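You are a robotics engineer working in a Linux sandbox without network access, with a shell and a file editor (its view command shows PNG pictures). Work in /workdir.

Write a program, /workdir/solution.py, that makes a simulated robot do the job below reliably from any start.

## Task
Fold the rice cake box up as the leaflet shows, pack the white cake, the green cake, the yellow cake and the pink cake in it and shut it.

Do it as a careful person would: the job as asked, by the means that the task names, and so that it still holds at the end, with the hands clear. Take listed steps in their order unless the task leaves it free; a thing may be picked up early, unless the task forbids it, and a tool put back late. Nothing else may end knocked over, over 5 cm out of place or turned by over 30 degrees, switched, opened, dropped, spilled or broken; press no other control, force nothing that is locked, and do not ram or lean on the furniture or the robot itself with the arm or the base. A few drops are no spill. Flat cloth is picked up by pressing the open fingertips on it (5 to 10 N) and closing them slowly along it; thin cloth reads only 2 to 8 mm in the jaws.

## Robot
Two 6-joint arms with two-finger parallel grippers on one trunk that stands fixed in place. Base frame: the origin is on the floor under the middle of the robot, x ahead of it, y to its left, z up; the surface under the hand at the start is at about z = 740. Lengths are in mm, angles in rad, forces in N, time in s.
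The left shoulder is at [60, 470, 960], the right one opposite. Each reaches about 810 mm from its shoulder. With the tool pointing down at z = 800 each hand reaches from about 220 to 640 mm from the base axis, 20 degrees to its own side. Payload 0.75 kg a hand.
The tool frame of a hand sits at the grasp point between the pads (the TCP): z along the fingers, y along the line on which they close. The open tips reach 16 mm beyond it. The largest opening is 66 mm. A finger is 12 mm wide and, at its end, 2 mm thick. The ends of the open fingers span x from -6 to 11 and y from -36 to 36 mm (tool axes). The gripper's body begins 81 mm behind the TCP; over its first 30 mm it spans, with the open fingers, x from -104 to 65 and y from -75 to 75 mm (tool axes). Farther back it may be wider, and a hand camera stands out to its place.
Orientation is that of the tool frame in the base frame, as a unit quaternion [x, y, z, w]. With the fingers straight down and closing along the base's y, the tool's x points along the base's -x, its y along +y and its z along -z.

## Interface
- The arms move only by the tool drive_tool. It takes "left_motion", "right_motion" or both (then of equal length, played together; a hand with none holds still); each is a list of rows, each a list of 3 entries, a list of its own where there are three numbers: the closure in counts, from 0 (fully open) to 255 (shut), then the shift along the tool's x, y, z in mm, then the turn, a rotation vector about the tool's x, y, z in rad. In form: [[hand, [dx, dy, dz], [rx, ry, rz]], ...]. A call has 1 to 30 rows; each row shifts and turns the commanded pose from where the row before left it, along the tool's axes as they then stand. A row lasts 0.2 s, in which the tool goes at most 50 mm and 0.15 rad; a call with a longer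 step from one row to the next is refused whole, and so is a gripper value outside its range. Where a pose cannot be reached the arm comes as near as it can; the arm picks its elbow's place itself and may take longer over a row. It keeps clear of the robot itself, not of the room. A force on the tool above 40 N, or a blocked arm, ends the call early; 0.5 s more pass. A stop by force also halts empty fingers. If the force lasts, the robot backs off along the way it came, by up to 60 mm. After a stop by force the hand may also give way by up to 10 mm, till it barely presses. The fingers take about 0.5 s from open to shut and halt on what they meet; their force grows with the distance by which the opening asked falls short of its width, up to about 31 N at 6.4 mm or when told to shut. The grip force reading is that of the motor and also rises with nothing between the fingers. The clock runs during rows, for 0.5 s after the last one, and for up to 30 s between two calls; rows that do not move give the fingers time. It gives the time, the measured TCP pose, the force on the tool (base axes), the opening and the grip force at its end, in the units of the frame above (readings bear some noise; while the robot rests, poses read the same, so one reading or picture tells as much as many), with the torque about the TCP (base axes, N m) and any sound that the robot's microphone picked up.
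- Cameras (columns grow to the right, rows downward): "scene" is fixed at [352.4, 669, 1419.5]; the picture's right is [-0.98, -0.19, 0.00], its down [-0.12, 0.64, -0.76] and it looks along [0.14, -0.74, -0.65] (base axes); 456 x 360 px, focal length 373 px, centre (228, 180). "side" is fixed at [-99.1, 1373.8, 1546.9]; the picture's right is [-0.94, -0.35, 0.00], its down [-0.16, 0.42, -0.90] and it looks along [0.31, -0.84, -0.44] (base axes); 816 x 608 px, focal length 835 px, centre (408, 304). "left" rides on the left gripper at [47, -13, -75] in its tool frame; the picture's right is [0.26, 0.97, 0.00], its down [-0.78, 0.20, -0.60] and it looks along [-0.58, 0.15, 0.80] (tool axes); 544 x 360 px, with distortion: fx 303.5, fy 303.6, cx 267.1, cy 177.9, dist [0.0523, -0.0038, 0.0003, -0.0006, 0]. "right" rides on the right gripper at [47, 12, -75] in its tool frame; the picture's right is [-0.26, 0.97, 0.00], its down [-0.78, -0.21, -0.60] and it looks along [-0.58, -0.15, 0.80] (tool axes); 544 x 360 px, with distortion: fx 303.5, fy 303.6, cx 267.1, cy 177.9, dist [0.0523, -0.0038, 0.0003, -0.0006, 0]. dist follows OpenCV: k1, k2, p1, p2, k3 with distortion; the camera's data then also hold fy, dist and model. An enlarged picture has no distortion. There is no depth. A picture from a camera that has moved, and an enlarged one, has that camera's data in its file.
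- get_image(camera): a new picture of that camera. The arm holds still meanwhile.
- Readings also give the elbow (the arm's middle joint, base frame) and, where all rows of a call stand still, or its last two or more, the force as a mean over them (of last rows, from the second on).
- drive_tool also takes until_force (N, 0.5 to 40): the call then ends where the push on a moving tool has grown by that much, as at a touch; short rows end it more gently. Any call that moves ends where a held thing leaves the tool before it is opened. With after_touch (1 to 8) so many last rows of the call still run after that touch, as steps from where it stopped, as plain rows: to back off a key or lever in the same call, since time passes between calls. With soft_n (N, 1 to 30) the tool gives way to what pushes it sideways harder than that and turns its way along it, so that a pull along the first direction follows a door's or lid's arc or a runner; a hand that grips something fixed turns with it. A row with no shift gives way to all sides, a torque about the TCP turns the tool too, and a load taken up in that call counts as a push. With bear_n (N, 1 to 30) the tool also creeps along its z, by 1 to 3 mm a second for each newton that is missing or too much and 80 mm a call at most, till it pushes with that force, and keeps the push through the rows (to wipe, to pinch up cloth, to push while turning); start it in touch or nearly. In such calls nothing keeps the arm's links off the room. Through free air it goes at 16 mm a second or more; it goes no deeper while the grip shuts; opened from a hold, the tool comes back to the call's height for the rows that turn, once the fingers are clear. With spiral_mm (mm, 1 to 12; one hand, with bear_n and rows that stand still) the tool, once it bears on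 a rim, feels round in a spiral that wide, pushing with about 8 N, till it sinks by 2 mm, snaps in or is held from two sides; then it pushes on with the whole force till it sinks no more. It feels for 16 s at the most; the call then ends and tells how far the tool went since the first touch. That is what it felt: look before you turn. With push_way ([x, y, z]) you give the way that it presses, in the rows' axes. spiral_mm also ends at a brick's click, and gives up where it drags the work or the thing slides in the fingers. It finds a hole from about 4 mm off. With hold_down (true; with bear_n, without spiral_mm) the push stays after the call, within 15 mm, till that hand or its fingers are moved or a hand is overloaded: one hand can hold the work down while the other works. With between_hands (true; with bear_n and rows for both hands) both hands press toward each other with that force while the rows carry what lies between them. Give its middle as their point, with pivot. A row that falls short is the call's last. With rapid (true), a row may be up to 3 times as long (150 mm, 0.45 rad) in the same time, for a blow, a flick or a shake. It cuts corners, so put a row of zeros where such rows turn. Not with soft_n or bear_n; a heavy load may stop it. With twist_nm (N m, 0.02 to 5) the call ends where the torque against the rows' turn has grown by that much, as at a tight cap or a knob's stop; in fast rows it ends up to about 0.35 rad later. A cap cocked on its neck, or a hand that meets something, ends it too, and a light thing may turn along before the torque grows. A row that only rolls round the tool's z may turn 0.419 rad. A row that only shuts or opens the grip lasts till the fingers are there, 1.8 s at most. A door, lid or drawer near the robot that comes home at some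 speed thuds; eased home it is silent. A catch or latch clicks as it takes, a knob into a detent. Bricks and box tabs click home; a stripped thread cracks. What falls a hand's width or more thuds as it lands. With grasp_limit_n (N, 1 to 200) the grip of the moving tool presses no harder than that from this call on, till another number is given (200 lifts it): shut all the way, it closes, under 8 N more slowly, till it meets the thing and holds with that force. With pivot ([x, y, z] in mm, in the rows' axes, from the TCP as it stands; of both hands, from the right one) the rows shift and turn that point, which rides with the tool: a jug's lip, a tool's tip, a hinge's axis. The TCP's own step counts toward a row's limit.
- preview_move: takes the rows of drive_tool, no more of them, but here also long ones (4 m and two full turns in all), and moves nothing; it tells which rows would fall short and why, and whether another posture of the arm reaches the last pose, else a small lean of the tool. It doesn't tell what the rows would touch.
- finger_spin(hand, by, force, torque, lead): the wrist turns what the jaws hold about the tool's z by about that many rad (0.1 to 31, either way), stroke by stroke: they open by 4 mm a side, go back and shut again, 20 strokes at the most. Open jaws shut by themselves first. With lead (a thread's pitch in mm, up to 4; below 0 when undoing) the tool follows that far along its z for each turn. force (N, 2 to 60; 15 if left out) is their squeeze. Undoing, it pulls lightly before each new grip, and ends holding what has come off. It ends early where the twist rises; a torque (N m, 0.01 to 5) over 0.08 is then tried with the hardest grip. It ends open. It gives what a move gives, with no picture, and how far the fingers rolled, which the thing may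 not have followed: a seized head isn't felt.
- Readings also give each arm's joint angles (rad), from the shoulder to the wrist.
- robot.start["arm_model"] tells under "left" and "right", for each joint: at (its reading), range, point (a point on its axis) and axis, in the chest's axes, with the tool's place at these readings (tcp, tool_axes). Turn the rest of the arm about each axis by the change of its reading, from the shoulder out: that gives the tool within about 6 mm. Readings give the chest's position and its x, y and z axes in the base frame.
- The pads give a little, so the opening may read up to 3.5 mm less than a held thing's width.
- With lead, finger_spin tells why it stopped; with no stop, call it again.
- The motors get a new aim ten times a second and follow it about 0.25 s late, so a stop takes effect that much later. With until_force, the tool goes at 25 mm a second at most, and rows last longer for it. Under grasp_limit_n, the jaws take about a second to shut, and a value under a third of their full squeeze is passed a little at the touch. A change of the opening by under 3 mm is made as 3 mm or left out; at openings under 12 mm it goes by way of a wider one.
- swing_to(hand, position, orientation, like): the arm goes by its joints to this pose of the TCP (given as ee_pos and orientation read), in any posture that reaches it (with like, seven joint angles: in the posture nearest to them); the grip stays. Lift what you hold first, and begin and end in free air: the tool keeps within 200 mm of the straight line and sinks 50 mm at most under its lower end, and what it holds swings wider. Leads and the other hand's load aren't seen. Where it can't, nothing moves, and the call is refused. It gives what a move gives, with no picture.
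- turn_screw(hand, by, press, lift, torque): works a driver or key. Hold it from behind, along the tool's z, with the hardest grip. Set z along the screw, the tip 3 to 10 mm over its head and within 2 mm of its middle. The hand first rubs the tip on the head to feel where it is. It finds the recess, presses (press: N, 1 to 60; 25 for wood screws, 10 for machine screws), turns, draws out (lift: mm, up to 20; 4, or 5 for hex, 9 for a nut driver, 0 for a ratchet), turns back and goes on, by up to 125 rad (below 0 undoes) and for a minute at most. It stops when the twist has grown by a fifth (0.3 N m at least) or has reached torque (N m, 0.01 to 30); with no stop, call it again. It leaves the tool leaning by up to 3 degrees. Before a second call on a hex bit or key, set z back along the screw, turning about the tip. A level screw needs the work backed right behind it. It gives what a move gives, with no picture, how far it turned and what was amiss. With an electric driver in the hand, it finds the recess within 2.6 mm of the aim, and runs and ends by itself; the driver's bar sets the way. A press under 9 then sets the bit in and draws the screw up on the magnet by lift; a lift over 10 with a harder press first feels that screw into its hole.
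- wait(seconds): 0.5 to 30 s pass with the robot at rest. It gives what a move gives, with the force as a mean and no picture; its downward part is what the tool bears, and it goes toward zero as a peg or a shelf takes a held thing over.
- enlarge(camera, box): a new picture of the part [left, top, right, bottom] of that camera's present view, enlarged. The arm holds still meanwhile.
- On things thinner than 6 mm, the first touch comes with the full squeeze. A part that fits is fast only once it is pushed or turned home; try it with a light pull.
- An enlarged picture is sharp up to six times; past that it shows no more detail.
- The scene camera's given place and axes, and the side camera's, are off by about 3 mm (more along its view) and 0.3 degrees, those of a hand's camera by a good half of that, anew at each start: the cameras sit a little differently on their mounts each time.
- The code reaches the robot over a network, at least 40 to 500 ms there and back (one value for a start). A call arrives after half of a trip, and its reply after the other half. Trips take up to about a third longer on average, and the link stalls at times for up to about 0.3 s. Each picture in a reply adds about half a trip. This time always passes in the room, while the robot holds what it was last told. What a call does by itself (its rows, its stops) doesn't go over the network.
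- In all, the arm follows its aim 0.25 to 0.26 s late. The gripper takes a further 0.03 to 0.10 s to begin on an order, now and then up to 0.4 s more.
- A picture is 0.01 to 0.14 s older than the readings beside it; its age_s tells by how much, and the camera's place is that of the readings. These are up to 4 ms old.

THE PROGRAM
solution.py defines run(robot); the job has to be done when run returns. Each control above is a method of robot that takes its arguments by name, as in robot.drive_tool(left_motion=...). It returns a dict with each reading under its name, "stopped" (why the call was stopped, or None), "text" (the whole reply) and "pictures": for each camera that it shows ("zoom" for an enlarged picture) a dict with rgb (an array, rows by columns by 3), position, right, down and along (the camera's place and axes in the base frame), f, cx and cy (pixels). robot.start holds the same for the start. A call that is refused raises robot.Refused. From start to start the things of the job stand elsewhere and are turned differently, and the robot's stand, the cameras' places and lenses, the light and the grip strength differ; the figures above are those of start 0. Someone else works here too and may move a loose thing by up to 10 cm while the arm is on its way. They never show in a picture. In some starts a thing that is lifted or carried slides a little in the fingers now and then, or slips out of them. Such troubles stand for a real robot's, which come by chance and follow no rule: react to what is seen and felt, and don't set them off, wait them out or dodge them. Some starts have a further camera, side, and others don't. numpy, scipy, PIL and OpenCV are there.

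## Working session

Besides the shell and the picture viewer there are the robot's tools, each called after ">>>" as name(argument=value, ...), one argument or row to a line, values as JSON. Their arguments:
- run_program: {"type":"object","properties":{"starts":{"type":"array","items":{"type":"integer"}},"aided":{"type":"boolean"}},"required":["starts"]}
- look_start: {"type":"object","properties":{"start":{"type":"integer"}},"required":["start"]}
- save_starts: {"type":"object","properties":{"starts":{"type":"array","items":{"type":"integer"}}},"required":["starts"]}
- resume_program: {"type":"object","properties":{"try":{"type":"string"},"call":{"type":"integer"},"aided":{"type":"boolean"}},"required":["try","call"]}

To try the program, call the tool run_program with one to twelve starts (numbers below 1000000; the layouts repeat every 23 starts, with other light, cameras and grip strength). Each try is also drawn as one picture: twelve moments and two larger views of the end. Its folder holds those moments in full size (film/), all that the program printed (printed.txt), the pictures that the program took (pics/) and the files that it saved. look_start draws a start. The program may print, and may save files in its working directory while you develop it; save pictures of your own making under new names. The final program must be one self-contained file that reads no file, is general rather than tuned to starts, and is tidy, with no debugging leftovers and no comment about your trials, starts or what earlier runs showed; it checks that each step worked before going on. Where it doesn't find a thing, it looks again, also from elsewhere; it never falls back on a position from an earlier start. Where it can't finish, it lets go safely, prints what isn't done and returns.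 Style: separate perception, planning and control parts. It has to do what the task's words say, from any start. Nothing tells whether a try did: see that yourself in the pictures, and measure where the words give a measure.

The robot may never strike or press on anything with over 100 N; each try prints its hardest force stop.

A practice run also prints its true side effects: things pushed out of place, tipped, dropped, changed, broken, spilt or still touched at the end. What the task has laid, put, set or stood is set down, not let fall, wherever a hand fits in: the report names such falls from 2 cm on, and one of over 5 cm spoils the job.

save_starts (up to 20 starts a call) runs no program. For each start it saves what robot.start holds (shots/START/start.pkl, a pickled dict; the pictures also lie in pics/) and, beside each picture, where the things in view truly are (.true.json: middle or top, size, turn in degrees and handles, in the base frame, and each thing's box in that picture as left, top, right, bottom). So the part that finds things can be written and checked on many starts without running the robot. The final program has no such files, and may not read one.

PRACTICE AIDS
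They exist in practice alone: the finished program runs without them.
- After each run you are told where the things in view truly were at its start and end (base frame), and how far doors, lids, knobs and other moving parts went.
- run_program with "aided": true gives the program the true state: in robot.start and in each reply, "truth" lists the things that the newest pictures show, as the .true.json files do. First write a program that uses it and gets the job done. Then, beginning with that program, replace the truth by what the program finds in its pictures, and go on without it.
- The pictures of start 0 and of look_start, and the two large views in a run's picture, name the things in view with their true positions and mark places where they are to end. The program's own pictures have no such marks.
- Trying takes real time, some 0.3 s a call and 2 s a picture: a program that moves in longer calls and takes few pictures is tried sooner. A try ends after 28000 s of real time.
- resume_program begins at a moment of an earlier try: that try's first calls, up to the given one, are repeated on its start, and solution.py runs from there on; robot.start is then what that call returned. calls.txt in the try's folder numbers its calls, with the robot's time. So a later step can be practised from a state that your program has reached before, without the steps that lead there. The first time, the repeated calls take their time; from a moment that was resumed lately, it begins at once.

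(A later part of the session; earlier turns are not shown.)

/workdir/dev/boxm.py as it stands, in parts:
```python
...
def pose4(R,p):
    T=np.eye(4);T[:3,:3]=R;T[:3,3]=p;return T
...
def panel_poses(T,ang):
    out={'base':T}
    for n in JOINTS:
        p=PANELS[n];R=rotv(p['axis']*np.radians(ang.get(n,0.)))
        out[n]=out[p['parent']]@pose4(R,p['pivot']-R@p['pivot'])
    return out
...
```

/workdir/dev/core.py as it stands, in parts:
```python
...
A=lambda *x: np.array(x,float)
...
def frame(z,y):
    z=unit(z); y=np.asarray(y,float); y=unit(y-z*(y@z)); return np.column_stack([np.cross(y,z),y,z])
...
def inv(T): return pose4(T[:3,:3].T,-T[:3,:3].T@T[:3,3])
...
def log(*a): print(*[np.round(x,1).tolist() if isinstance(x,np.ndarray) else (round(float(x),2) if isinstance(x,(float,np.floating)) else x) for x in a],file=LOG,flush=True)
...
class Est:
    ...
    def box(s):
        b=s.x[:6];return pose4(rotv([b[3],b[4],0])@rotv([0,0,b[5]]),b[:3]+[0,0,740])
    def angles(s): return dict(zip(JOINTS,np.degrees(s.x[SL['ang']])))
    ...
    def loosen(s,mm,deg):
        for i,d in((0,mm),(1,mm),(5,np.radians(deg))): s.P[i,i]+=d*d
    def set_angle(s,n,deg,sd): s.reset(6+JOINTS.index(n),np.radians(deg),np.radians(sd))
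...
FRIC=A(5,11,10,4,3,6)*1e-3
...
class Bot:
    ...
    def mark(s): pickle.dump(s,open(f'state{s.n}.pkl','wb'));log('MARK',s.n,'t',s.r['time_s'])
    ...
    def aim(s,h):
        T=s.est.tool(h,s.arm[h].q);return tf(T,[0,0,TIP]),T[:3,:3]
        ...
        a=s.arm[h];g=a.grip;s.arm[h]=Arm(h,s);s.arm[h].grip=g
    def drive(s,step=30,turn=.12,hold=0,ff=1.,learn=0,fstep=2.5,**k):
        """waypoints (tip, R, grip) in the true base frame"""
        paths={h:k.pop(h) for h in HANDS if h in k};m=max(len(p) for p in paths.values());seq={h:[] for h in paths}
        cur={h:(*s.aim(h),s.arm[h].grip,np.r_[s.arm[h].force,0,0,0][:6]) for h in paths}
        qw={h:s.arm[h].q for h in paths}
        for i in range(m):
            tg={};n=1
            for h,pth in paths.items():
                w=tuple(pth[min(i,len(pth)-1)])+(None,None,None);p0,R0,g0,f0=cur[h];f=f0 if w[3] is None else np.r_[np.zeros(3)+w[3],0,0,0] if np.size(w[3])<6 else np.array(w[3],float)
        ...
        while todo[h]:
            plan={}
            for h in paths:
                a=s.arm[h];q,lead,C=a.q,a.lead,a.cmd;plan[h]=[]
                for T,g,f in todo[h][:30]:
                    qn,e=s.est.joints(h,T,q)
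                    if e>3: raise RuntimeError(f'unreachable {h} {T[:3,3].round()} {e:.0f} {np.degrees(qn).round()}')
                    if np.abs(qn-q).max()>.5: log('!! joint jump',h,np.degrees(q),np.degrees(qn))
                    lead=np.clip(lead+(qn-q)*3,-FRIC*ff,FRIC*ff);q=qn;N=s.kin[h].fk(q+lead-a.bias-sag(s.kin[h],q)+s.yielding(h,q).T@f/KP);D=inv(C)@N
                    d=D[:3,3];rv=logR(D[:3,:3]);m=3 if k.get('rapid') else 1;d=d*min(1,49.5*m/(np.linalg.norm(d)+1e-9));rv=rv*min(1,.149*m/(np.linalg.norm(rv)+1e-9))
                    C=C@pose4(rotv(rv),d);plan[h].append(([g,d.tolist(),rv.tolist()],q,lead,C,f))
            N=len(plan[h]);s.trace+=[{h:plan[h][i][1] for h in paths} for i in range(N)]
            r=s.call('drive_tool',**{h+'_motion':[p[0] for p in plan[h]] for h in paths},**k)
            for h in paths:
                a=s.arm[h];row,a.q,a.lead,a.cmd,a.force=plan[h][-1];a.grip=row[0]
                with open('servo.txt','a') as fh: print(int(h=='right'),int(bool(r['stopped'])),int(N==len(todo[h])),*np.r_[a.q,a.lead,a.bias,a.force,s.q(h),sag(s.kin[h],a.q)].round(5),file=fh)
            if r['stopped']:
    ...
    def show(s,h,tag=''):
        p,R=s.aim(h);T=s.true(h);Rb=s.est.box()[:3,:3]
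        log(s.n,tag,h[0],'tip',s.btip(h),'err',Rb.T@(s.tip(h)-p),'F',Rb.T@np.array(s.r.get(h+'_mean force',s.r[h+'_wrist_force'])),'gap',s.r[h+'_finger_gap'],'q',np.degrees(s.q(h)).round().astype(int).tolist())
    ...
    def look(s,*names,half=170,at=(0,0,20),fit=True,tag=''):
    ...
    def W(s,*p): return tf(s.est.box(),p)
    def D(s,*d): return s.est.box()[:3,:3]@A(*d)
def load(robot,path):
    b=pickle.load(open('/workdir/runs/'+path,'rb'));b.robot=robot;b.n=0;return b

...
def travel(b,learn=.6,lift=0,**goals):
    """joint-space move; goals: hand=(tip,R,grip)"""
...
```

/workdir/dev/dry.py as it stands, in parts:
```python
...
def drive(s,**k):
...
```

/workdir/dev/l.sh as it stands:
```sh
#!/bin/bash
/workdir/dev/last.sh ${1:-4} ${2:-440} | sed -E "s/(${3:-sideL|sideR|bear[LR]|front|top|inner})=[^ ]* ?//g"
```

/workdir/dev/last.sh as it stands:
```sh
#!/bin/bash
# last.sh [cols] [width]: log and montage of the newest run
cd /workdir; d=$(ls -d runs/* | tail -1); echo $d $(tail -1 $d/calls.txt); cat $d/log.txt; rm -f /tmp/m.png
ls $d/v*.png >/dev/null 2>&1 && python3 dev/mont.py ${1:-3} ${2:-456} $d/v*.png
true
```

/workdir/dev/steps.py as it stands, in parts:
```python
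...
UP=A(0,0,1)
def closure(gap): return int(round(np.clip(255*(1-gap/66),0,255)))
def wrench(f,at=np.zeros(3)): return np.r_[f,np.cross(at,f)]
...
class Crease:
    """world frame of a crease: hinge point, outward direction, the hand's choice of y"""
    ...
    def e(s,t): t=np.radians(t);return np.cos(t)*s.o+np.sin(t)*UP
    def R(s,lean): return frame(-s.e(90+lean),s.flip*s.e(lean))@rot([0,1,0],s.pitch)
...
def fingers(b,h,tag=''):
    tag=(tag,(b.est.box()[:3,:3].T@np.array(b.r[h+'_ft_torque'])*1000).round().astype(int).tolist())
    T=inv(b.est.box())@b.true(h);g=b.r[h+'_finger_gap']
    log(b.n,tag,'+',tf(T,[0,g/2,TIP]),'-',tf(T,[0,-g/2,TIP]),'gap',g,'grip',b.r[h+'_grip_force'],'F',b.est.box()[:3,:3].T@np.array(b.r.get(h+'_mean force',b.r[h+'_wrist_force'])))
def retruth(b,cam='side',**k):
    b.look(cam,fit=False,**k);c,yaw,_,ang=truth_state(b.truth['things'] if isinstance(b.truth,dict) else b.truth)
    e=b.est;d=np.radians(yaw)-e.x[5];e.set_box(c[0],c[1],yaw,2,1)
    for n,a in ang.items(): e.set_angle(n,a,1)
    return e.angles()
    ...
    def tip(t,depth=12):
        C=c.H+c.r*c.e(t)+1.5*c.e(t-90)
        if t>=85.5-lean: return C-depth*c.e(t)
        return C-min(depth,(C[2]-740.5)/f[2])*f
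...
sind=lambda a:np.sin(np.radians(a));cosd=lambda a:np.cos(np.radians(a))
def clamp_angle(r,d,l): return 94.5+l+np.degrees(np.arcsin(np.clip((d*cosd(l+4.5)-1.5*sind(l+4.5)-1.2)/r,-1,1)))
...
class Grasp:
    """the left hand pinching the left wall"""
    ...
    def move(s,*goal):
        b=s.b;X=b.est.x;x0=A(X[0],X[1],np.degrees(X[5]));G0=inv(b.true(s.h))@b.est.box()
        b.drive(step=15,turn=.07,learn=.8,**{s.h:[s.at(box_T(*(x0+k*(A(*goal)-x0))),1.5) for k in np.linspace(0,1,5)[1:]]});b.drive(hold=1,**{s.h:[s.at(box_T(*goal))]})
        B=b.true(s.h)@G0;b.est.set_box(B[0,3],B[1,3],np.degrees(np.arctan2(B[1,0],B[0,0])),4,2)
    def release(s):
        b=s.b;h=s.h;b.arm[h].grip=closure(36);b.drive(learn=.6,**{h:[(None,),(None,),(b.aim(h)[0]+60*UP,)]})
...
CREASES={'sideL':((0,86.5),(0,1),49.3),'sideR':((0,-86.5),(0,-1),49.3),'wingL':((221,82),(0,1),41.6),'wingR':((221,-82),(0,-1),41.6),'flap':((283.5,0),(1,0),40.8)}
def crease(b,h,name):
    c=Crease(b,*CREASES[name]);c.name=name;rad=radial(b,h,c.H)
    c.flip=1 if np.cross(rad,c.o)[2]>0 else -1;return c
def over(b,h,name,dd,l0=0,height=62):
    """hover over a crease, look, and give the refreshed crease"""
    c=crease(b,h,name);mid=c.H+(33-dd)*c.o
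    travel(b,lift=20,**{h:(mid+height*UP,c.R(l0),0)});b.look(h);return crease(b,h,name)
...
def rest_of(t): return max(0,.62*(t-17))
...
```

View /tmp/m.png

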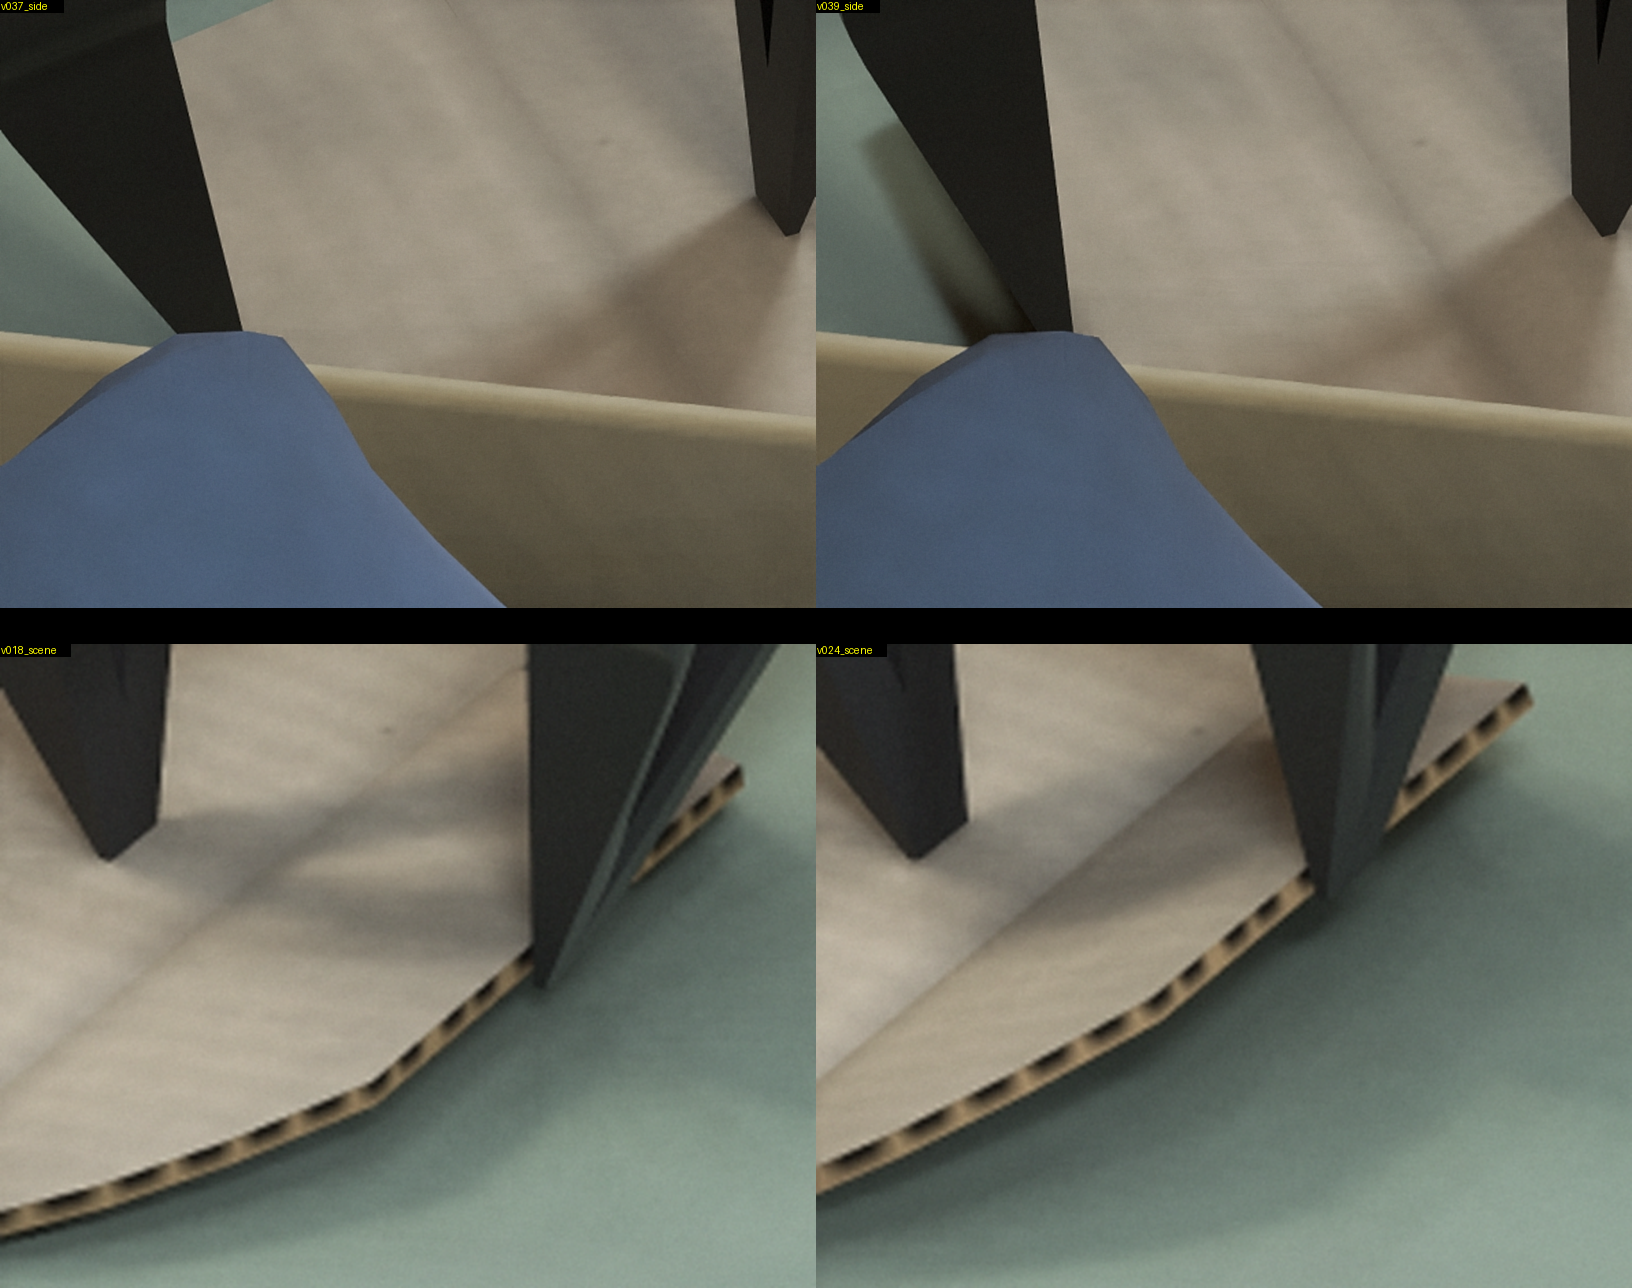

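```bash
cd /workdir; cat >> dev/steps.py <<'E'
class Bender:
    def __init__(s,b,h,name):
        s.b,s.h,s.name=b,h,name;r=s.r=CREASES[name][2];t0=b.est.angles()[name]
        reach=lambda t:min(13,59-r) if t<8 else min(r+2,61-r*cosd(t))
        s.c=c=over(b,h,name,reach(t0),0,max(62,r*sind(t0)+28));t0=b.est.angles()[name];d=s.d=reach(t0)
        s.a=c.H-d*c.o+1.5*UP;s.l0=-3.1 if t0<30 else 0;mid=s.a+33*c.e(s.l0);s.out=c.o*np.clip(d-10,0,10);top=max(r*sind(t0),4)
        b.drive(learn=.8,**{h:[(mid+s.out+(top+10)*UP,c.R(s.l0))]});b.drive(learn=.8,step=15,**{h:[(mid+s.out+max(top-12,8)*UP,),(mid+8*UP,)]})
        s.N=23 if t0<45 else 16;b.drive(step=4,fstep=5,**{h:[(mid,),s.pose(s.l0,66,66)]});fingers(b,h,f'{name} {t0:.0f} seated d={d:.0f}')
    def gap(s): return s.b.r[s.h+'_finger_gap']
    def pose(s,l,g,ask,n=None):
        k=.4 if l<0 else 1;return (s.a+g/2*s.c.e(l),s.c.R(l),closure(ask),wrench(-(s.N if n is None else n)*UP,-k*g/2*s.c.e(l)))
    def stroke(s,t0,S=9,L=36,rows=6):
        b,h,r,d=s.b,s.h,s.r,s.d;span=d+r*cosd(t0);ask=span-8;up=r*sind(t0)-3-span*sind(s.l0)
        model=lambda l:d*cosd(l)+np.sqrt(r*r-(up+1.5+d*sind(l))**2)
        b.arm[h].grip=closure(ask);b.drive(hold=4,grasp_limit_n=S,**{h:[s.pose(s.l0,span-1,ask)]});g0=s.gap();f0=b.r[h+'_grip_force']
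        b.drive(turn=.149,fstep=9,**{h:[s.pose(l,g0+model(l)-model(s.l0),ask-3.3*i,np.interp(l,(15,L),(s.N,18))) for i,l in enumerate(np.linspace(s.l0,L,rows+1)[1:],1)]})
        held=s.gap()>g0+model(L)-model(s.l0)-4
        log(f'stroke from {t0:.0f} S={S} rows={rows}: gap {g0} ({span:.0f}) f {f0} -> {s.gap()} ({g0+model(L)-model(s.l0):.0f}) f',b.r[h+'_grip_force'],'Fz',b.r[h+'_wrist_force'][2],'held' if held else 'gone')
        s.l=L;return held
    def back(s,n=8):
        b,h=s.b,s.h;g=s.gap();W=[s.pose(s.l,g,g+4,n)]+[s.pose(s.l+(s.l0-s.l)*k,g+(66-g)*max(0,min(1,k*1.3-.2)),g+4+(62-g)*min(1,k*1.3),n) for k in np.linspace(0,1,7)[1:]]
        b.arm[h].grip=closure(g);b.drive(turn=.149,fstep=20,**{h:W})
    def again(s): s.back();s.b.drive(fstep=6,**{s.h:[s.pose(s.l0,66,66)]})
    def leave(s):
        b,h=s.b,s.h;mid=s.a+33*s.c.o;s.back(0);b.drive(**{h:[(mid+5*UP+2*s.c.o,s.c.R(0),0,0),(mid+s.out+(s.r+20)*UP,)]})
E
cat > solution.py <<'E'
import sys; sys.path.insert(0,'/workdir/dev')
from steps import *
def run(robot):
    b=load(robot,'016_start1/state24.pkl');e=b.est;h='left'
    b.drive(right=[(A(330,-230,960),)])
    for name,S,rows in(('sideL',10,5),('wingL',7,5),('sideR',10,9)):
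        B=Bender(b,h,name);t=0
        for i in range(4):
            B.stroke(t,S if t<5 else 7,rows=rows);B.again();t=retruth(b,'scene',half=260,at=(80,0,0))[name]
            if t>50: break
        B.leave();retruth(b,'scene',half=260,at=(80,0,0))
E
python3 dev/dry.py
```

```text
Traceback (most recent call last):
  File "/workdir/dev/dry.py", line 21, in <module>
    runpy.run_path('/workdir/solution.py')['run'](None)
    ~~~~~~~~~~~~~~~~~~~~~~~~~~~~~~~~~~~~~~~~~~~~~^^^^^^
  File "/workdir/solution.py", line 9, in run
    B.stroke(t,S if t<5 else 7,rows=rows);B.again();t=retruth(b,'scene',half=260,at=(80,0,0))[name]
    ~~~~~~~~^^^^^^^^^^^^^^^^^^^^^^^^^^^^^
  File "/workdir/dev/steps.py", line 349, in stroke
    b.drive(turn=.149,fstep=9,**{h:[s.pose(l,g0+model(l)-model(s.l0),ask-3.3*i,np.interp(l,(15,L),(s.N,18))) for i,l in enumerate(np.linspace(s.l0,L,rows+1)[1:],1)]})
    ~~~~~~~^^^^^^^^^^^^^^^^^^^^^^^^^^^^^^^^^^^^^^^^^^^^^^^^^^^^^^^^^^^^^^^^^^^^^^^^^^^^^^^^^^^^^^^^^^^^^^^^^^^^^^^^^^^^^^^^^^^^^^^^^^^^^^^^^^^^^^^^^^^^^^^^^^^^^^^^^^^
  File "/workdir/dev/dry.py", line 10, in drive
    s.trace=[];r=old(s,**k)
                 ~~~^^^^^^^
  File "/workdir/dev/core.py", line 190, in drive
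    if e>3: raise RuntimeError(f'unreachable {h} {T[:3,3].round()} {e:.0f} {np.degrees(qn).round()}')
            ^^^^^^^^^^^^^^^^^^^^^^^^^^^^^^^^^^^^^^^^^^^^^^^^^^^^^^^^^^^^^^^^^^^^^^^^^^^^^^^^^^^^^^^^^
RuntimeError: unreachable left [585. 307. 772.] 22 [ 23.  68.  30. -19.  97.  37.]
```

>>> resume_program(
  try="016_start1",
  call=24,
  aided=true,
)

```text
start 1: the program crashed; ended at 97 s after 35 calls; force stops 0; side effects: cake box lid is still touched; cake box left dust is still touched; picture: runs/047_start1/film.png
truly, at the start (base frame, mm): rice cake box middle [379.0, 185.0, 741.0], turned -81.0 degrees; white cake middle [490.0, -224.0, 767.0], turned 96.0 degrees; rice cake box inside top [380.0, 185.0, 743.0], turned -81.0 degrees; green cake middle [477.0, -129.0, 767.0], turned 104.0 degrees; yellow cake middle [395.0, -237.0, 767.0], turned 92.0 degrees; pink cake middle [381.0, -142.0, 767.0], turned 100.0 degrees; cake board middle [436.0, -183.0, 746.0], turned 98.0 degrees; rice cake box right front ear middle [290.0, 59.0, 741.0], turned to -0.0 degrees (shut 90.0, open 0.0); rice cake box wall top middle [246.0, 164.0, 741.0], turned to -0.0 degrees (shut 90.0, open 0.0); rice cake box front wall middle [274.0, 169.0, 741.0], turned to -0.0 degrees (shut 90.0, open 0.0); rice cake box inner wall middle [219.0, 160.0, 741.0], turned to -0.0 degrees (shut 90.0, open 0.0); rice cake box right side middle [396.0, 75.0, 741.0], turned to 0.0 degrees (shut 90.0, open 0.0); rice cake box left front ear middle [255.0, 278.0, 741.0], turned to -0.0 degrees (shut 90.0, open 0.0); rice cake box left side middle [362.0, 295.0, 741.0], turned to 0.0 degrees (shut 90.0, open 0.0); rice cake box right back ear middle [500.0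, 92.0, 741.0], turned to 0.0 degrees (shut 90.0, open 0.0); rice cake box back wall middle [484.0, 202.0, 741.0], turned to -0.0 degrees (shut 90.0, open 0.0)
truly, at the end (base frame, mm): rice cake box middle [381.0, 173.0, 742.0], turned -82.0 degrees; white cake middle [490.0, -224.0, 767.0], turned 96.0 degrees; rice cake box inside top [383.0, 174.0, 743.0], turned -82.0 degrees; green cake middle [477.0, -129.0, 767.0], turned 104.0 degrees; yellow cake middle [395.0, -237.0, 767.0], turned 92.0 degrees; pink cake middle [381.0, -142.0, 767.0], turned 100.0 degrees; rice cake box left lid wing middle [575.0, 303.0, 741.0], turned to 0.2 degrees (shut 90.0, open 0.0); rice cake box lid middle [587.0, 203.0, 741.0], turned to 0.1 degrees (shut 90.0, open 0.0); rice cake box left back ear middle [471.0, 295.0, 754.0], turned to 0.1 degrees (shut 90.0, open 0.0); rice cake box lid flap middle [682.0, 216.0, 741.0], turned to 0.1 degrees (shut 90.0, open 0.0); rice cake box back wall middle [487.0, 188.0, 742.0], turned to -0.1 degrees (shut 90.0, open 0.0); rice cake box right lid wing middle [604.0, 103.0, 741.0], turned to 0.0 degrees (shut 90.0, open 0.0); rice cake box left side middle [366.0, 280.0, 754.0], turned to 29.6 degrees (shut 90.0, open 0.0); rice cake box right back ear middle [502.0, 78.0, 742.0], turned to 0.3 degrees (shut 90.0, open 0.0); cake board middle [436.0, -183.0, 746.0], turned 98.0 degrees; rice cake box right side middle [397.0, 63.0, 742.0], turned to 0.4 degrees (shut 90.0, open 0.0)
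truly, parts that move: rice cake box right front ear turns from 90 (shut) to 0 (open) degrees: -0 at the start, -0 to 0.3 on the way, 0.3 at the end; rice cake box wall top turns from 90 (shut) to 0 (open) degrees: -0 at the start, -0 to -0 on the way, -0 at the end; rice cake box front wall turns from 90 (shut) to 0 (open) degrees: -0 at the start, -0 to 0.4 on the way, 0.1 at the end; rice cake box inner wall turns from 90 (shut) to 0 (open) degrees: -0 at the start, -0 to -0 on the way, -0 at the end; rice cake box right side turns from 90 (shut) to 0 (open) degrees: 0 at the start, 0 to 0.4 on the way, 0.4 at the end; rice cake box left front ear turns from 90 (shut) to 0 (open) degrees: -0 at the start, -0 to 0.1 on the way, 0.1 at the end; rice cake box left side turns from 90 (shut) to 0 (open) degrees: 0 at the start, 0 to 64 on the way, 29.6 at the end; rice cake box right back ear turns from 90 (shut) to 0 (open) degrees: 0 at the start, 0 to 0.3 on the way, 0.3 at the end
Traceback (most recent call last):
  File "solution.py", line 9, in run
    B.stroke(t,S if t<5 else 7,rows=rows);B.again();t=retruth(b,'scene',half=260,at=(80,0,0))[name]
    ~~~~~~~~^^^^^^^^^^^^^^^^^^^^^^^^^^^^^
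  File "/workdir/dev/steps.py", line 349, in stroke
    b.drive(turn=.149,fstep=9,**{h:[s.pose(l,g0+model(l)-model(s.l0),ask-3.3*i,np.interp(l,(15,L),(s.N,18))) for i,l in enumerate(np.linspace(s.l0,L,rows+1)[1:],1)]})
    ~~~~~~~^^^^^^^^^^^^^^^^^^^^^^^^^^^^^^^^^^^^^^^^^^^^^^^^^^^^^^^^^^^^^^^^^^^^^^^^^^^^^^^^^^^^^^^^^^^^^^^^^^^^^^^^^^^^^^^^^^^^^^^^^^^^^^^^^^^^^^^^^^^^^^^^^^^^^^^^^^^
  File "/workdir/dev/core.py", line 190, in drive
    if e>3: raise RuntimeError(f'unreachable {h} {T[:3,3].round()} {e:.0f} {np.degrees(qn).round()}')
            ^^^^^^^^^^^^^^^^^^^^^^^^^^^^^^^^^^^^^^^^^^^^^^^^^^^^^^^^^^^^^^^^^^^^^^^^^^^^^^^^^^^^^^^^^
RuntimeError: unreachable left [590. 290. 767.] 11 [ 23.  68.  31. -13.  92.  36.]
```

```bash
cd /workdir; dev/l.sh 4 440 xx
```

```text
runs/047_start1 59 97.1 s drive_tool
3  ('left',) {'n': 102, 'inl': 101, 'of': 123, 'chi': 0.4} box [379.9, 185.1, 8.7] TRUE [379.0, 185.0, 741.0] 9.0 0 
6 ('sideL 0 seated d=10', [349, -165, -10]) + [0.1, 144.8, -0.1] - [-1.2, 79.8, 2.7] gap 65.1 grip 0.0 F [1.9, -1.8, 21.1]
stroke from 0 S=10 rows=5: gap 55.4 (59) f 9.4 -> 33.6 (53) f 0.0 Fz 17.5 gone
11  TRUE [376.0, 180.0, 741.0] 8.0 0 sideL=3
stroke from 3 S=10 rows=5: gap 53.8 (59) f 7.0 -> 51.0 (51) f 9.1 Fz 31.3 held
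16  TRUE [379.0, 179.0, 741.0] 9.0 0 sideL=17
stroke from 17 S=7 rows=5: gap 49.6 (57) f 0.1 -> 44.9 (45) f 6.9 Fz 30.7 held
21  TRUE [382.0, 177.0, 742.0] 10.0 0 sideL=26
stroke from 26 S=7 rows=5: gap 46.8 (54) f 0.8 -> 39.9 (41) f 5.6 Fz 29.9 held
26  TRUE [380.0, 174.0, 741.0] 8.0 0 sideL=30
29  TRUE [382.0, 173.0, 741.0] 8.0 0 sideL=30
31  ('left',) {'n': 38, 'inl': 38, 'of': 38, 'chi': 1.6} box [383.6, 172.0, 7.9] TRUE [382.0, 173.0, 741.0] 8.0 0 sideL=30(30)
34 ('wingL -0 seated d=13', [-871, 51, 40]) + [225.1, 134.0, 0.6] - [223.8, 68.1, 3.1] gap 65.9 grip 0.3 F [4.0, -2.1, 24.0]
```

```bash
cd /workdir; cat > solution.py <<'E'
import sys; sys.path.insert(0,'/workdir/dev')
from steps import *
def run(robot):
    b=load(robot,'016_start1/state24.pkl');e=b.est;h='left'
    b.drive(right=[(A(250,-330,1000),)])
    B=Bender(b,h,'sideR');ask=51
    for i,l in enumerate((-3.1,1,5,8,11,14,17,20)):
        ask-=3.2;b.arm[h].grip=closure(ask);b.drive(hold=4*(i==0),grasp_limit_n=7,**{h:[(None,),B.pose(l,min(B.gap(),58),ask)]});fingers(b,h,f'l={l}')
        b.look('scene',at=tf(inv(e.box()),b.tip(h))+A(0,-28,0),half=22,fit=False)
        if B.gap()<48: break
    B.l=l;B.leave();retruth(b,'scene',half=260,at=(80,0,0))
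E
python3 dev/dry.py
```

```text
 dry ok
```

>>> resume_program(
  try="016_start1",
  call=24,
  aided=true,
)

```text
start 1: the program ran to its end; ended at 96 s after 21 calls; force stops 0; side effects: none; picture: runs/048_start1/film.png
truly, at the start (base frame, mm): rice cake box middle [379.0, 185.0, 741.0], turned -81.0 degrees; white cake middle [490.0, -224.0, 767.0], turned 96.0 degrees; rice cake box inside top [380.0, 185.0, 743.0], turned -81.0 degrees; green cake middle [477.0, -129.0, 767.0], turned 104.0 degrees; yellow cake middle [395.0, -237.0, 767.0], turned 92.0 degrees; pink cake middle [381.0, -142.0, 767.0], turned 100.0 degrees; cake board middle [436.0, -183.0, 746.0], turned 98.0 degrees; rice cake box right front ear middle [290.0, 59.0, 741.0], turned to -0.0 degrees (shut 90.0, open 0.0); rice cake box wall top middle [246.0, 164.0, 741.0], turned to -0.0 degrees (shut 90.0, open 0.0); rice cake box front wall middle [274.0, 169.0, 741.0], turned to -0.0 degrees (shut 90.0, open 0.0); rice cake box inner wall middle [219.0, 160.0, 741.0], turned to -0.0 degrees (shut 90.0, open 0.0); rice cake box right side middle [396.0, 75.0, 741.0], turned to 0.0 degrees (shut 90.0, open 0.0); rice cake box left front ear middle [255.0, 278.0, 741.0], turned to -0.0 degrees (shut 90.0, open 0.0); rice cake box left side middle [362.0, 295.0, 741.0], turned to 0.0 degrees (shut 90.0, open 0.0); rice cake box right back ear middle [500.0, 92.0, 741.0], turned to 0.0 degrees (shut 90.0, open 0.0); rice cake box back wall middle [484.0, 202.0, 741.0], turned to -0.0 degrees (shut 90.0, open 0.0)
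truly, at the end (base frame, mm): rice cake box middle [377.0, 192.0, 741.0], turned -82.0 degrees; white cake middle [490.0, -224.0, 767.0], turned 96.0 degrees; rice cake box inside top [378.0, 192.0, 743.0], turned -82.0 degrees; green cake middle [477.0, -129.0, 767.0], turned 104.0 degrees; yellow cake middle [395.0, -237.0, 767.0], turned 92.0 degrees; pink cake middle [381.0, -142.0, 767.0], turned 100.0 degrees; rice cake box right side middle [392.0, 81.0, 742.0], turned to 0.2 degrees (shut 90.0, open 0.0); rice cake box right back ear middle [496.0, 96.0, 742.0], turned to 0.3 degrees (shut 90.0, open 0.0); rice cake box right front ear middle [285.0, 67.0, 742.0], turned to 0.0 degrees (shut 90.0, open 0.0); rice cake box back wall middle [482.0, 206.0, 742.0], turned to 0.0 degrees (shut 90.0, open 0.0); rice cake box front wall middle [271.0, 177.0, 742.0], turned to 0.0 degrees (shut 90.0, open 0.0); rice cake box wall top middle [244.0, 173.0, 742.0], turned to -0.0 degrees (shut 90.0, open 0.0); rice cake box inner wall middle [216.0, 170.0, 742.0], turned to -0.0 degrees (shut 90.0, open 0.0); rice cake box right lid wing middle [599.0, 120.0, 742.0], turned to 0.1 degrees (shut 90.0, open 0.0); rice cake box left side middle [362.0, 302.0, 741.0], turned to -0.0 degrees (shut 90.0, open 0.0); rice cake box lid middle [582.0, 219.0, 742.0], turned to -0.0 degrees (shut 90.0, open 0.0)
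truly, parts that move: rice cake box right front ear turns from 90 (shut) to 0 (open) degrees: -0 at the start, -0 to -0 on the way, 0 at the end; rice cake box wall top turns from 90 (shut) to 0 (open) degrees: -0 at the start, -0 to -0 on the way, -0 at the end; rice cake box front wall turns from 90 (shut) to 0 (open) degrees: -0 at the start, -0 to -0 on the way, 0 at the end; rice cake box inner wall turns from 90 (shut) to 0 (open) degrees: -0 at the start, -0 to -0 on the way, -0 at the end; rice cake box right side turns from 90 (shut) to 0 (open) degrees: 0 at the start, 0 to 14.2 on the way, 0.2 at the end; rice cake box left front ear turns from 90 (shut) to 0 (open) degrees: -0 at the start, -0 to -0 on the way, -0 at the end; rice cake box left side turns from 90 (shut) to 0 (open) degrees: 0 at the start, 0 to 0 on the way, -0 at the end; rice cake box right back ear turns from 90 (shut) to 0 (open) degrees: 0 at the start, 0 to 0.3 on the way, 0.3 at the end
```

```bash
cd /workdir; rm runs/048_start1/v003*; dev/l.sh 4 400 xx
```

```text
runs/048_start1 45 95.4 s enlarge
3  ('left',) {'n': 81, 'inl': 80, 'of': 84, 'chi': 0.4} box [379.8, 184.9, 8.7] TRUE [379.0, 185.0, 741.0] 9.0 0 
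6 ('sideR -0 seated d=10', [392, 51, -230]) + [1.3, -79.2, 3.0] - [1.9, -144.4, 0.1] gap 65.3 grip 0.2 F [3.3, -0.4, 25.5]
7 ('l=-3.1', [274, -123, -180]) + [0.1, -79.0, 2.9] - [0.6, -134.4, 0.9] gap 55.4 grip 8.9 F [5.8, -7.0, 15.4]
8  TRUE [378.0, 185.0, 741.0] 9.0 0 
9 ('l=1', [562, -96, -180]) + [-0.3, -78.5, 2.4] - [0.3, -133.7, 4.0] gap 55.2 grip 8.4 F [6.0, -6.4, 15.4]
10  TRUE [378.0, 185.0, 741.0] 9.0 0 sideR=5
11 ('l=5', [515, -8, 70]) + [-0.6, -78.9, 2.7] - [-0.1, -133.6, 8.3] gap 55.0 grip 7.3 F [6.2, -10.2, 13.8]
12  TRUE [377.0, 186.0, 741.0] 9.0 0 sideR=9
13 ('l=8', [532, 40, -100]) + [-1.7, -77.9, 2.9] - [-1.6, -132.2, 10.6] gap 54.8 grip 6.9 F [5.5, -9.6, 14.8]
14  TRUE [377.0, 187.0, 741.0] 8.0 0 sideR=12
15 ('l=11', [579, 12, 170]) + [-2.0, -77.0, 2.7] - [-2.2, -130.7, 12.5] gap 54.6 grip 6.3 F [4.9, -9.2, 14.6]
16  TRUE [377.0, 187.0, 741.0] 8.0 0 sideR=14
17 ('l=14', [316, -49, -20]) + [-1.5, -76.7, 2.9] - [-2.1, -116.9, 11.9] gap 41.2 grip 0.1 F [1.6, -2.2, 16.5]
18  TRUE [377.0, 187.0, 741.0] 8.0 0 
21  TRUE [377.0, 192.0, 741.0] 8.0 0 
```

View /tmp/m.png

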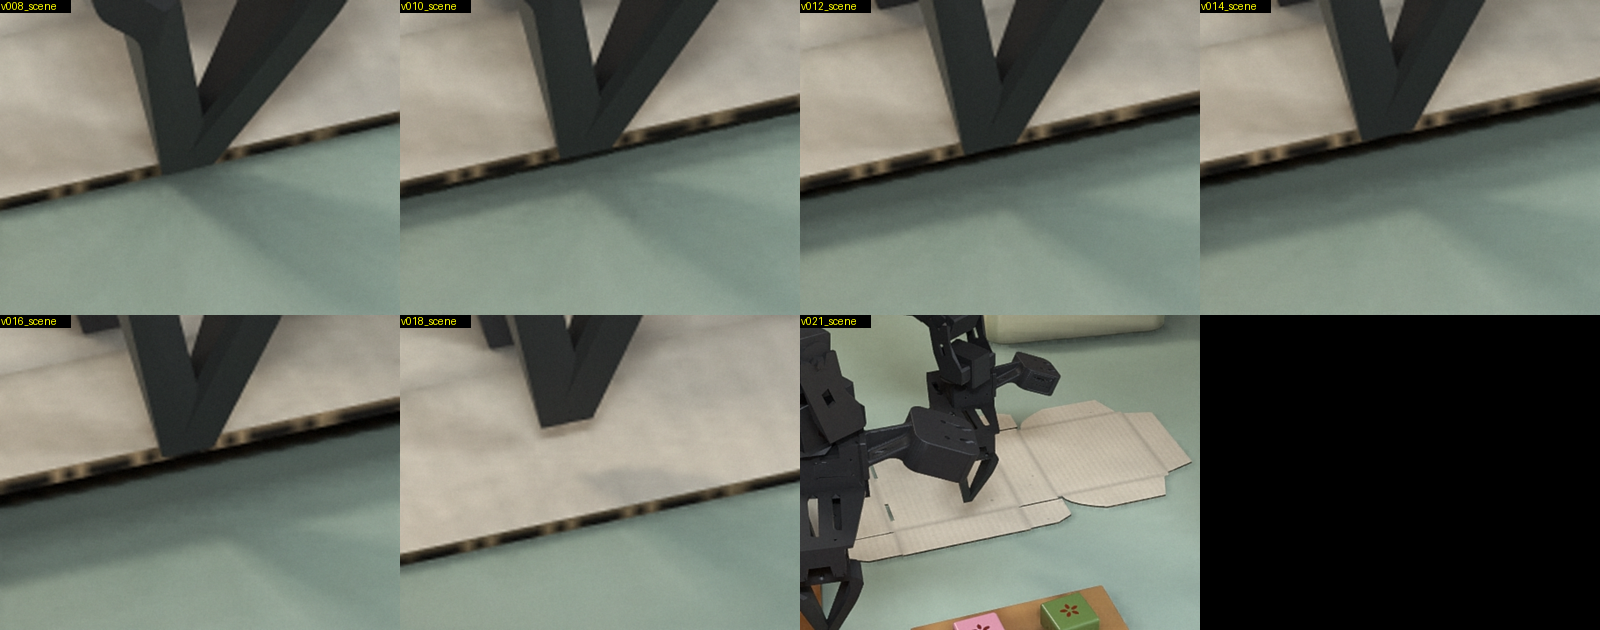

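```bash
cd /workdir
python3 - <<'E'
s=open('dev/core.py').read()
s=s.replace("def drive(s,step=30,turn=.12,hold=0,ff=1.,learn=0,fstep=2.5,**k):","def drive(s,step=30,turn=.12,hold=0,ff=1.,learn=0,fstep=2.5,keep=False,**k):")
s=s.replace("lead=np.clip(lead+(qn-q)*3,-FRIC*ff,FRIC*ff)","lead=lead if keep else np.clip(lead+(qn-q)*3,-FRIC*ff,FRIC*ff)")
open('dev/core.py','w').write(s)
E
cat >> dev/steps.py <<'E'
class Stroke(Bender):
    def span(s,t): return s.d+s.r*cosd(t)
    def push(s,l,g,ask,S,n=None,wait=1,**k):
        b,h=s.b,s.h;b.arm[h].grip=closure(ask);b.drive(turn=.149,fstep=12,grasp_limit_n=S,**{h:[(None,)]*wait+[s.pose(l,g,ask,n)]},**k);s.l=l
        s.trace.append((round(l),s.gap(),b.r[h+'_grip_force'],round(b.r[h+'_wrist_force'][2])))
    def pry(s,S,steps,l0=-4.5):
        """from flat; true when the edge stayed on the finger"""
        b,h=s.b,s.h;s.trace=[];ask=s.span(0)-8
        s.push(l0,s.span(0)+2,ask,S,wait=0,hold=5,keep=True)
        for l in steps:
            g=s.gap();ask-=3.3;s.push(l,g-.7,ask,S,np.interp(l,(15,36),(s.N,18)),wait=2*(l>steps[0]))
            if s.gap()<g-3.5: log('slipped',S,s.trace);return False
        log('held',S,s.trace);return True
    def fold(s,t0,target,L=38):
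        b,h,r,d=s.b,s.h,s.r,s.d;s.trace=[];L=next((l for l in range(26,L) if clamp_angle(r,d,l)>=target+6),L)
        t1=min(target,clamp_angle(r,d,L));ge=(d*sind(t1)+1.5*cosd(t1)+1.5)/sind(t1-L);ask=s.span(t0)-7
        s.push(s.l0,s.span(t0)-3*(t0>40),ask,7,wait=0,hold=3);g0=s.gap();stalled=0
        for i in range(14):
            g=s.gap();loose=g-ask<2.5;l=min(L,s.l+9);ask=max(ge-1.5,min(ask-3.3,g-9));s.N+=np.clip(22-b.r[h+'_wrist_force'][2],-6,0)
            s.push(l,ask if loose else g-2,ask,7 if g>g0-16 else 13)
            stalled=stalled+1 if l>=L and g-s.gap()<1.5 else 0
            if l>=L and (s.gap()<ge+.5 or stalled>=2): break
        g=s.gap();x,z=g*cosd(l)-d,1.5+g*sind(l);tip=np.degrees(np.arctan2(z,x)+np.arcsin(min(1,1.5/np.hypot(x,z))))
        peak=min(tip,clamp_angle(r,d,l)) if tip>94.5+l else l+4.5+np.degrees(np.arccos(np.clip((g-d*cosd(l))/r,-1,1)))
        log(f'ge {ge:.0f} peak {peak:.0f}',s.trace);return peak
    def leave(s):
        b,h,c=s.b,s.h,s.c;g=s.gap();P=lambda l,g,ask,z:(s.a+g/2*c.e(l)+z*UP,c.R(l),closure(ask),0)
        b.arm[h].grip=closure(g);W=[P(s.l,g,g+4,3)]+[P(s.l*(1-k),g+(66-g)*k,g+4+(62-g)*min(1,k*1.2),5) for k in np.linspace(0,1,6)[1:]]
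        b.drive(turn=.149,fstep=20,grasp_limit_n=200,**{h:W+[(s.a+33*c.o+s.out+(s.r+22)*UP,)]})
VARIANTS=[(8,(10,21,29,37)),(11,(21,29,37)),(5,(8,15,22,30,37)),(14,(22,30,37))]
def stand(b,h,name,want,target,v0=0):
    e=b.est
    for i in range(12):
        t0=e.angles()[name]
        if t0>=want: return True
        B=Stroke(b,h,name);t0=e.angles()[name]
        if t0<10: peak=50 if B.pry(*VARIANTS[(v0+i)%4 if t0<2 else 0]) else 20
        else: peak=B.fold(t0,target)
        B.leave();e.set_angle(name,max(t0,rest_of(peak)),8);e.loosen(6,2);b.look(h,'scene',half=260,at=(80,0,0))
SLOTS={'white':(30,33),'green':(-27,33),'yellow':(30,-33),'pink':(-27,-33)}
def pack(b,name,centre,yaw,pitch=22,S=3):
    h='right';slot=b.W(*SLOTS[name],3);u=b.D(1,0,0);hd=np.degrees(np.arctan2(u[1],u[0]));yaw=(yaw-hd+45+10)%90-45-10+hd
    def R(deg): f=A(cosd(deg),sind(deg),0);return frame(f*sind(pitch)-UP*cosd(pitch),np.cross(UP,f))
    p=A(centre[0],centre[1],752+13)
    travel(b,lift=20,right=(p+110*UP,R(yaw),0));b.drive(learn=.8,right=[(p+35*UP,)]);b.look(h,fit=False);b.drive(step=12,learn=.6,right=[(p,)])
    b.arm[h].grip=255;b.drive(hold=7,grasp_limit_n=S,right=[(None,)]);log(name,'gap',b.r['right_finger_gap'],b.r['right_grip_force'])
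    b.drive(step=20,right=[(p+75*UP,)]);q=slot+15*UP
    travel(b,lift=10,learn=.7,right=(q+62*UP,R(hd),None));b.look(h,'scene',half=150,fit=False);log('gap',b.r['right_finger_gap'],b.r['right_grip_force'])
    b.drive(step=15,learn=.6,right=[(q+10*UP,)]);b.drive(step=5,right=[(q,)]);b.show(h,'placed')
    b.arm[h].grip=closure(b.r['right_finger_gap']+7);b.drive(hold=2,right=[(None,)]);b.drive(step=15,right=[(q+15*UP,),(q+75*UP,)])
def lid_frame(b,back,lid):
    return panel_poses(b.est.box(),dict(back=back,lid=lid))['lid']
def raise_lid(b,h='left',top=92,down=62):
    f=b.est.angles()['flap'];c=Crease(b,(283.5,0),(1,0),40.8);c.flip=1 if b.aim(h)[1][:,1]@c.o>0 else -1
    travel(b,lift=15,**{h:(c.H+68*c.e(f),c.R(f-90),closure(40))});b.drive(learn=.8,**{h:[(c.H+50*c.e(f),)]});b.drive(step=15,learn=.6,**{h:[(c.H+22*c.e(f),)]})
    b.arm[h].grip=255;b.drive(hold=2,grasp_limit_n=200,**{h:[(None,)]});fingers(b,h,'flap pinched')
    G=inv(lid_frame(b,0,0))@pose4(c.R(f-90),c.H+22*c.e(f))
    def at(a): T=lid_frame(b,a*.85,a*.15)@G;return (T[:3,3],T[:3,:3])
    b.drive(step=25,**{h:[at(a) for a in np.linspace(0,top,13)[1:]]});b.look('scene',half=230,at=(60,0,80),fit=False)
    b.drive(step=25,**{h:[at(a) for a in np.linspace(top,down,5)[1:]]});p,R=b.aim(h)
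    b.arm[h].grip=0;b.drive(hold=2,**{h:[(None,)]});b.drive(**{h:[(p-50*R[:,2],)]})
E
cat > solution.py <<'E'
import sys; sys.path.insert(0,'/workdir/dev')
from steps import *
def run(robot):
    b=load(robot,'038_start1/state112.pkl');e=b.est;h='left'
    see=lambda:retruth(b,'scene',half=260,at=(100,0,0))
    G=Grasp(b,u=35);G.move(315,200,32);G.release();see()
    if not stand(b,h,'flap',68,148): return
    if not stand(b,h,'wingR',89,169): return
    G=Grasp(b,u=0);G.move(340,85,42);G.release();b.look(h,'scene',half=260,at=(80,0,0));b.mark()
    travel(b,left=(A(380,380,900),b.aim(h)[1],0))
    for n,c,y in(('white',(490,-224),96),('green',(477,-129),104),('yellow',(395,-237),92),('pink',(381,-142),100)): pack(b,n,c,y)
    travel(b,right=(A(330,-230,930),b.aim('right')[1],0));see();b.mark()
    raise_lid(b);b.look('scene','side',half=230,at=(60,0,80),fit=False);b.mark()
E
python3 dev/dry.py
```

```text
Traceback (most recent call last):
  File "/workdir/dev/dry.py", line 21, in <module>
    runpy.run_path('/workdir/solution.py')['run'](None)
    ~~~~~~~~~~~~~~~~~~~~~~~~~~~~~~~~~~~~~~~~~~~~~^^^^^^
  File "/workdir/solution.py", line 13, in run
    raise_lid(b);b.look('scene','side',half=230,at=(60,0,80),fit=False);b.mark()
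    ~~~~~~~~~^^^
  File "/workdir/dev/steps.py", line 417, in raise_lid
    b.drive(step=25,**{h:[at(a) for a in np.linspace(0,top,13)[1:]]});b.look('scene',half=230,at=(60,0,80),fit=False)
    ~~~~~~~^^^^^^^^^^^^^^^^^^^^^^^^^^^^^^^^^^^^^^^^^^^^^^^^^^^^^^^^^^
  File "/workdir/dev/dry.py", line 10, in drive
    s.trace=[];r=old(s,**k)
                 ~~~^^^^^^^
  File "/workdir/dev/core.py", line 190, in drive
    if e>3: raise RuntimeError(f'unreachable {h} {T[:3,3].round()} {e:.0f} {np.degrees(qn).round()}')
            ^^^^^^^^^^^^^^^^^^^^^^^^^^^^^^^^^^^^^^^^^^^^^^^^^^^^^^^^^^^^^^^^^^^^^^^^^^^^^^^^^^^^^^^^^
RuntimeError: unreachable left [533. 259. 841.] 7 [ 29.  37.  80. -17.  61. 173.]
```

```bash
cd /workdir; python3 - <<'E'
s=open('dev/steps.py').read()
s=s.replace("c=Crease(b,(283.5,0),(1,0),40.8);c.flip=1 if b.aim(h)[1][:,1]@c.o>0 else -1","c=crease(b,h,'flap')")
open('dev/steps.py','w').write(s)
E
python3 dev/dry.py
```

```text
 dry ok
```

>>> resume_program(
  try="038_start1",
  call=387,
  aided=true,
)

```text
start 1: the program ran to its end; ended at 819 s after 129 calls; force stops 0; side effects: shorts basket was pushed out of place; picture: runs/049_start1/film.png
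truly, at the start (base frame, mm): rice cake box middle [379.0, 185.0, 741.0], turned -81.0 degrees; white cake middle [490.0, -224.0, 767.0], turned 96.0 degrees; rice cake box inside top [380.0, 185.0, 743.0], turned -81.0 degrees; green cake middle [477.0, -129.0, 767.0], turned 104.0 degrees; yellow cake middle [395.0, -237.0, 767.0], turned 92.0 degrees; pink cake middle [381.0, -142.0, 767.0], turned 100.0 degrees; cake board middle [436.0, -183.0, 746.0], turned 98.0 degrees; rice cake box right front ear middle [290.0, 59.0, 741.0], turned to -0.0 degrees (shut 90.0, open 0.0); rice cake box wall top middle [246.0, 164.0, 741.0], turned to -0.0 degrees (shut 90.0, open 0.0); rice cake box front wall middle [274.0, 169.0, 741.0], turned to -0.0 degrees (shut 90.0, open 0.0); rice cake box inner wall middle [219.0, 160.0, 741.0], turned to -0.0 degrees (shut 90.0, open 0.0); rice cake box right side middle [396.0, 75.0, 741.0], turned to 0.0 degrees (shut 90.0, open 0.0); rice cake box left front ear middle [255.0, 278.0, 741.0], turned to -0.0 degrees (shut 90.0, open 0.0); rice cake box left side middle [362.0, 295.0, 741.0], turned to 0.0 degrees (shut 90.0, open 0.0); rice cake box right back ear middle [500.0, 92.0, 741.0], turned to 0.0 degrees (shut 90.0, open 0.0); rice cake box back wall middle [484.0, 202.0, 741.0], turned to -0.0 degrees (shut 90.0, open 0.0)
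truly, at the end (base frame, mm): rice cake box middle [307.0, 184.0, 742.0], turned -55.0 degrees; white cake middle [490.0, -224.0, 767.0], turned 96.0 degrees; rice cake box inside top [309.0, 185.0, 743.0], turned -55.0 degrees; green cake middle [477.0, -129.0, 767.0], turned 104.0 degrees; yellow cake middle [395.0, -237.0, 767.0], turned 92.0 degrees; pink cake middle [381.0, -142.0, 767.0], turned 100.0 degrees; rice cake box lid flap middle [555.0, 359.0, 745.0], turned to 9.0 degrees (shut 90.0, open 0.0); rice cake box lid middle [476.0, 303.0, 741.0], turned to 0.0 degrees (shut 90.0, open 0.0); rice cake box left lid wing middle [432.0, 372.0, 760.0], turned to 90.9 degrees (shut 90.0, open 0.0); rice cake box right lid wing middle [537.0, 223.0, 743.0], turned to 4.4 degrees (shut 90.0, open 0.0); rice cake box back wall middle [394.0, 245.0, 742.0], turned to -0.0 degrees (shut 90.0, open 0.0); blue shorts middle [543.0, 600.0, 777.0], its own corners (two of the hem, then the upper outer ends) [[535.0, 555.0, 745.0], [670.0, 575.0, 745.0], [656.0, 678.0, 750.0], [506.0, 692.0, 746.0]], the middle of its top edge [618.0, 625.0, 745.0], 18% lying open; rice cake box right back ear middle [410.0, 183.0, 767.0], turned to 79.5 degrees (shut 90.0, open 0.0); rice cake box left back ear middle [340.0, 279.0, 766.0], turned to 82.8 degrees (shut 90.0, open 0.0); washing basket middle [568.0, 611.0, 780.0], turned 3.0 degrees; cake board middle [436.0, -183.0, 746.0], turned 98.0 degrees
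truly, parts that move: rice cake box right front ear turns from 90 (shut) to 0 (open) degrees: -0 at the start, -0 to -0 on the way, -0 at the end; rice cake box wall top turns from 90 (shut) to 0 (open) degrees: -0 at the start, -0 to 79.2 on the way, 79.2 at the end; rice cake box front wall turns from 90 (shut) to 0 (open) degrees: -0 at the start, -0 to 89.5 on the way, 89.5 at the end; rice cake box inner wall turns from 90 (shut) to 0 (open) degrees: -0 at the start, -0 to 99.8 on the way, 99.8 at the end; rice cake box right side turns from 90 (shut) to 0 (open) degrees: 0 at the start, 0 to 88.7 on the way, 88.7 at the end; rice cake box left front ear turns from 90 (shut) to 0 (open) degrees: -0 at the start, -0 to -0 on the way, -0 at the end; rice cake box left side turns from 90 (shut) to 0 (open) degrees: 0 at the start, 0 to 90.5 on the way, 90.5 at the end; rice cake box right back ear turns from 90 (shut) to 0 (open) degrees: 0 at the start, 0 to 79.8 on the way, 79.5 at the end
```

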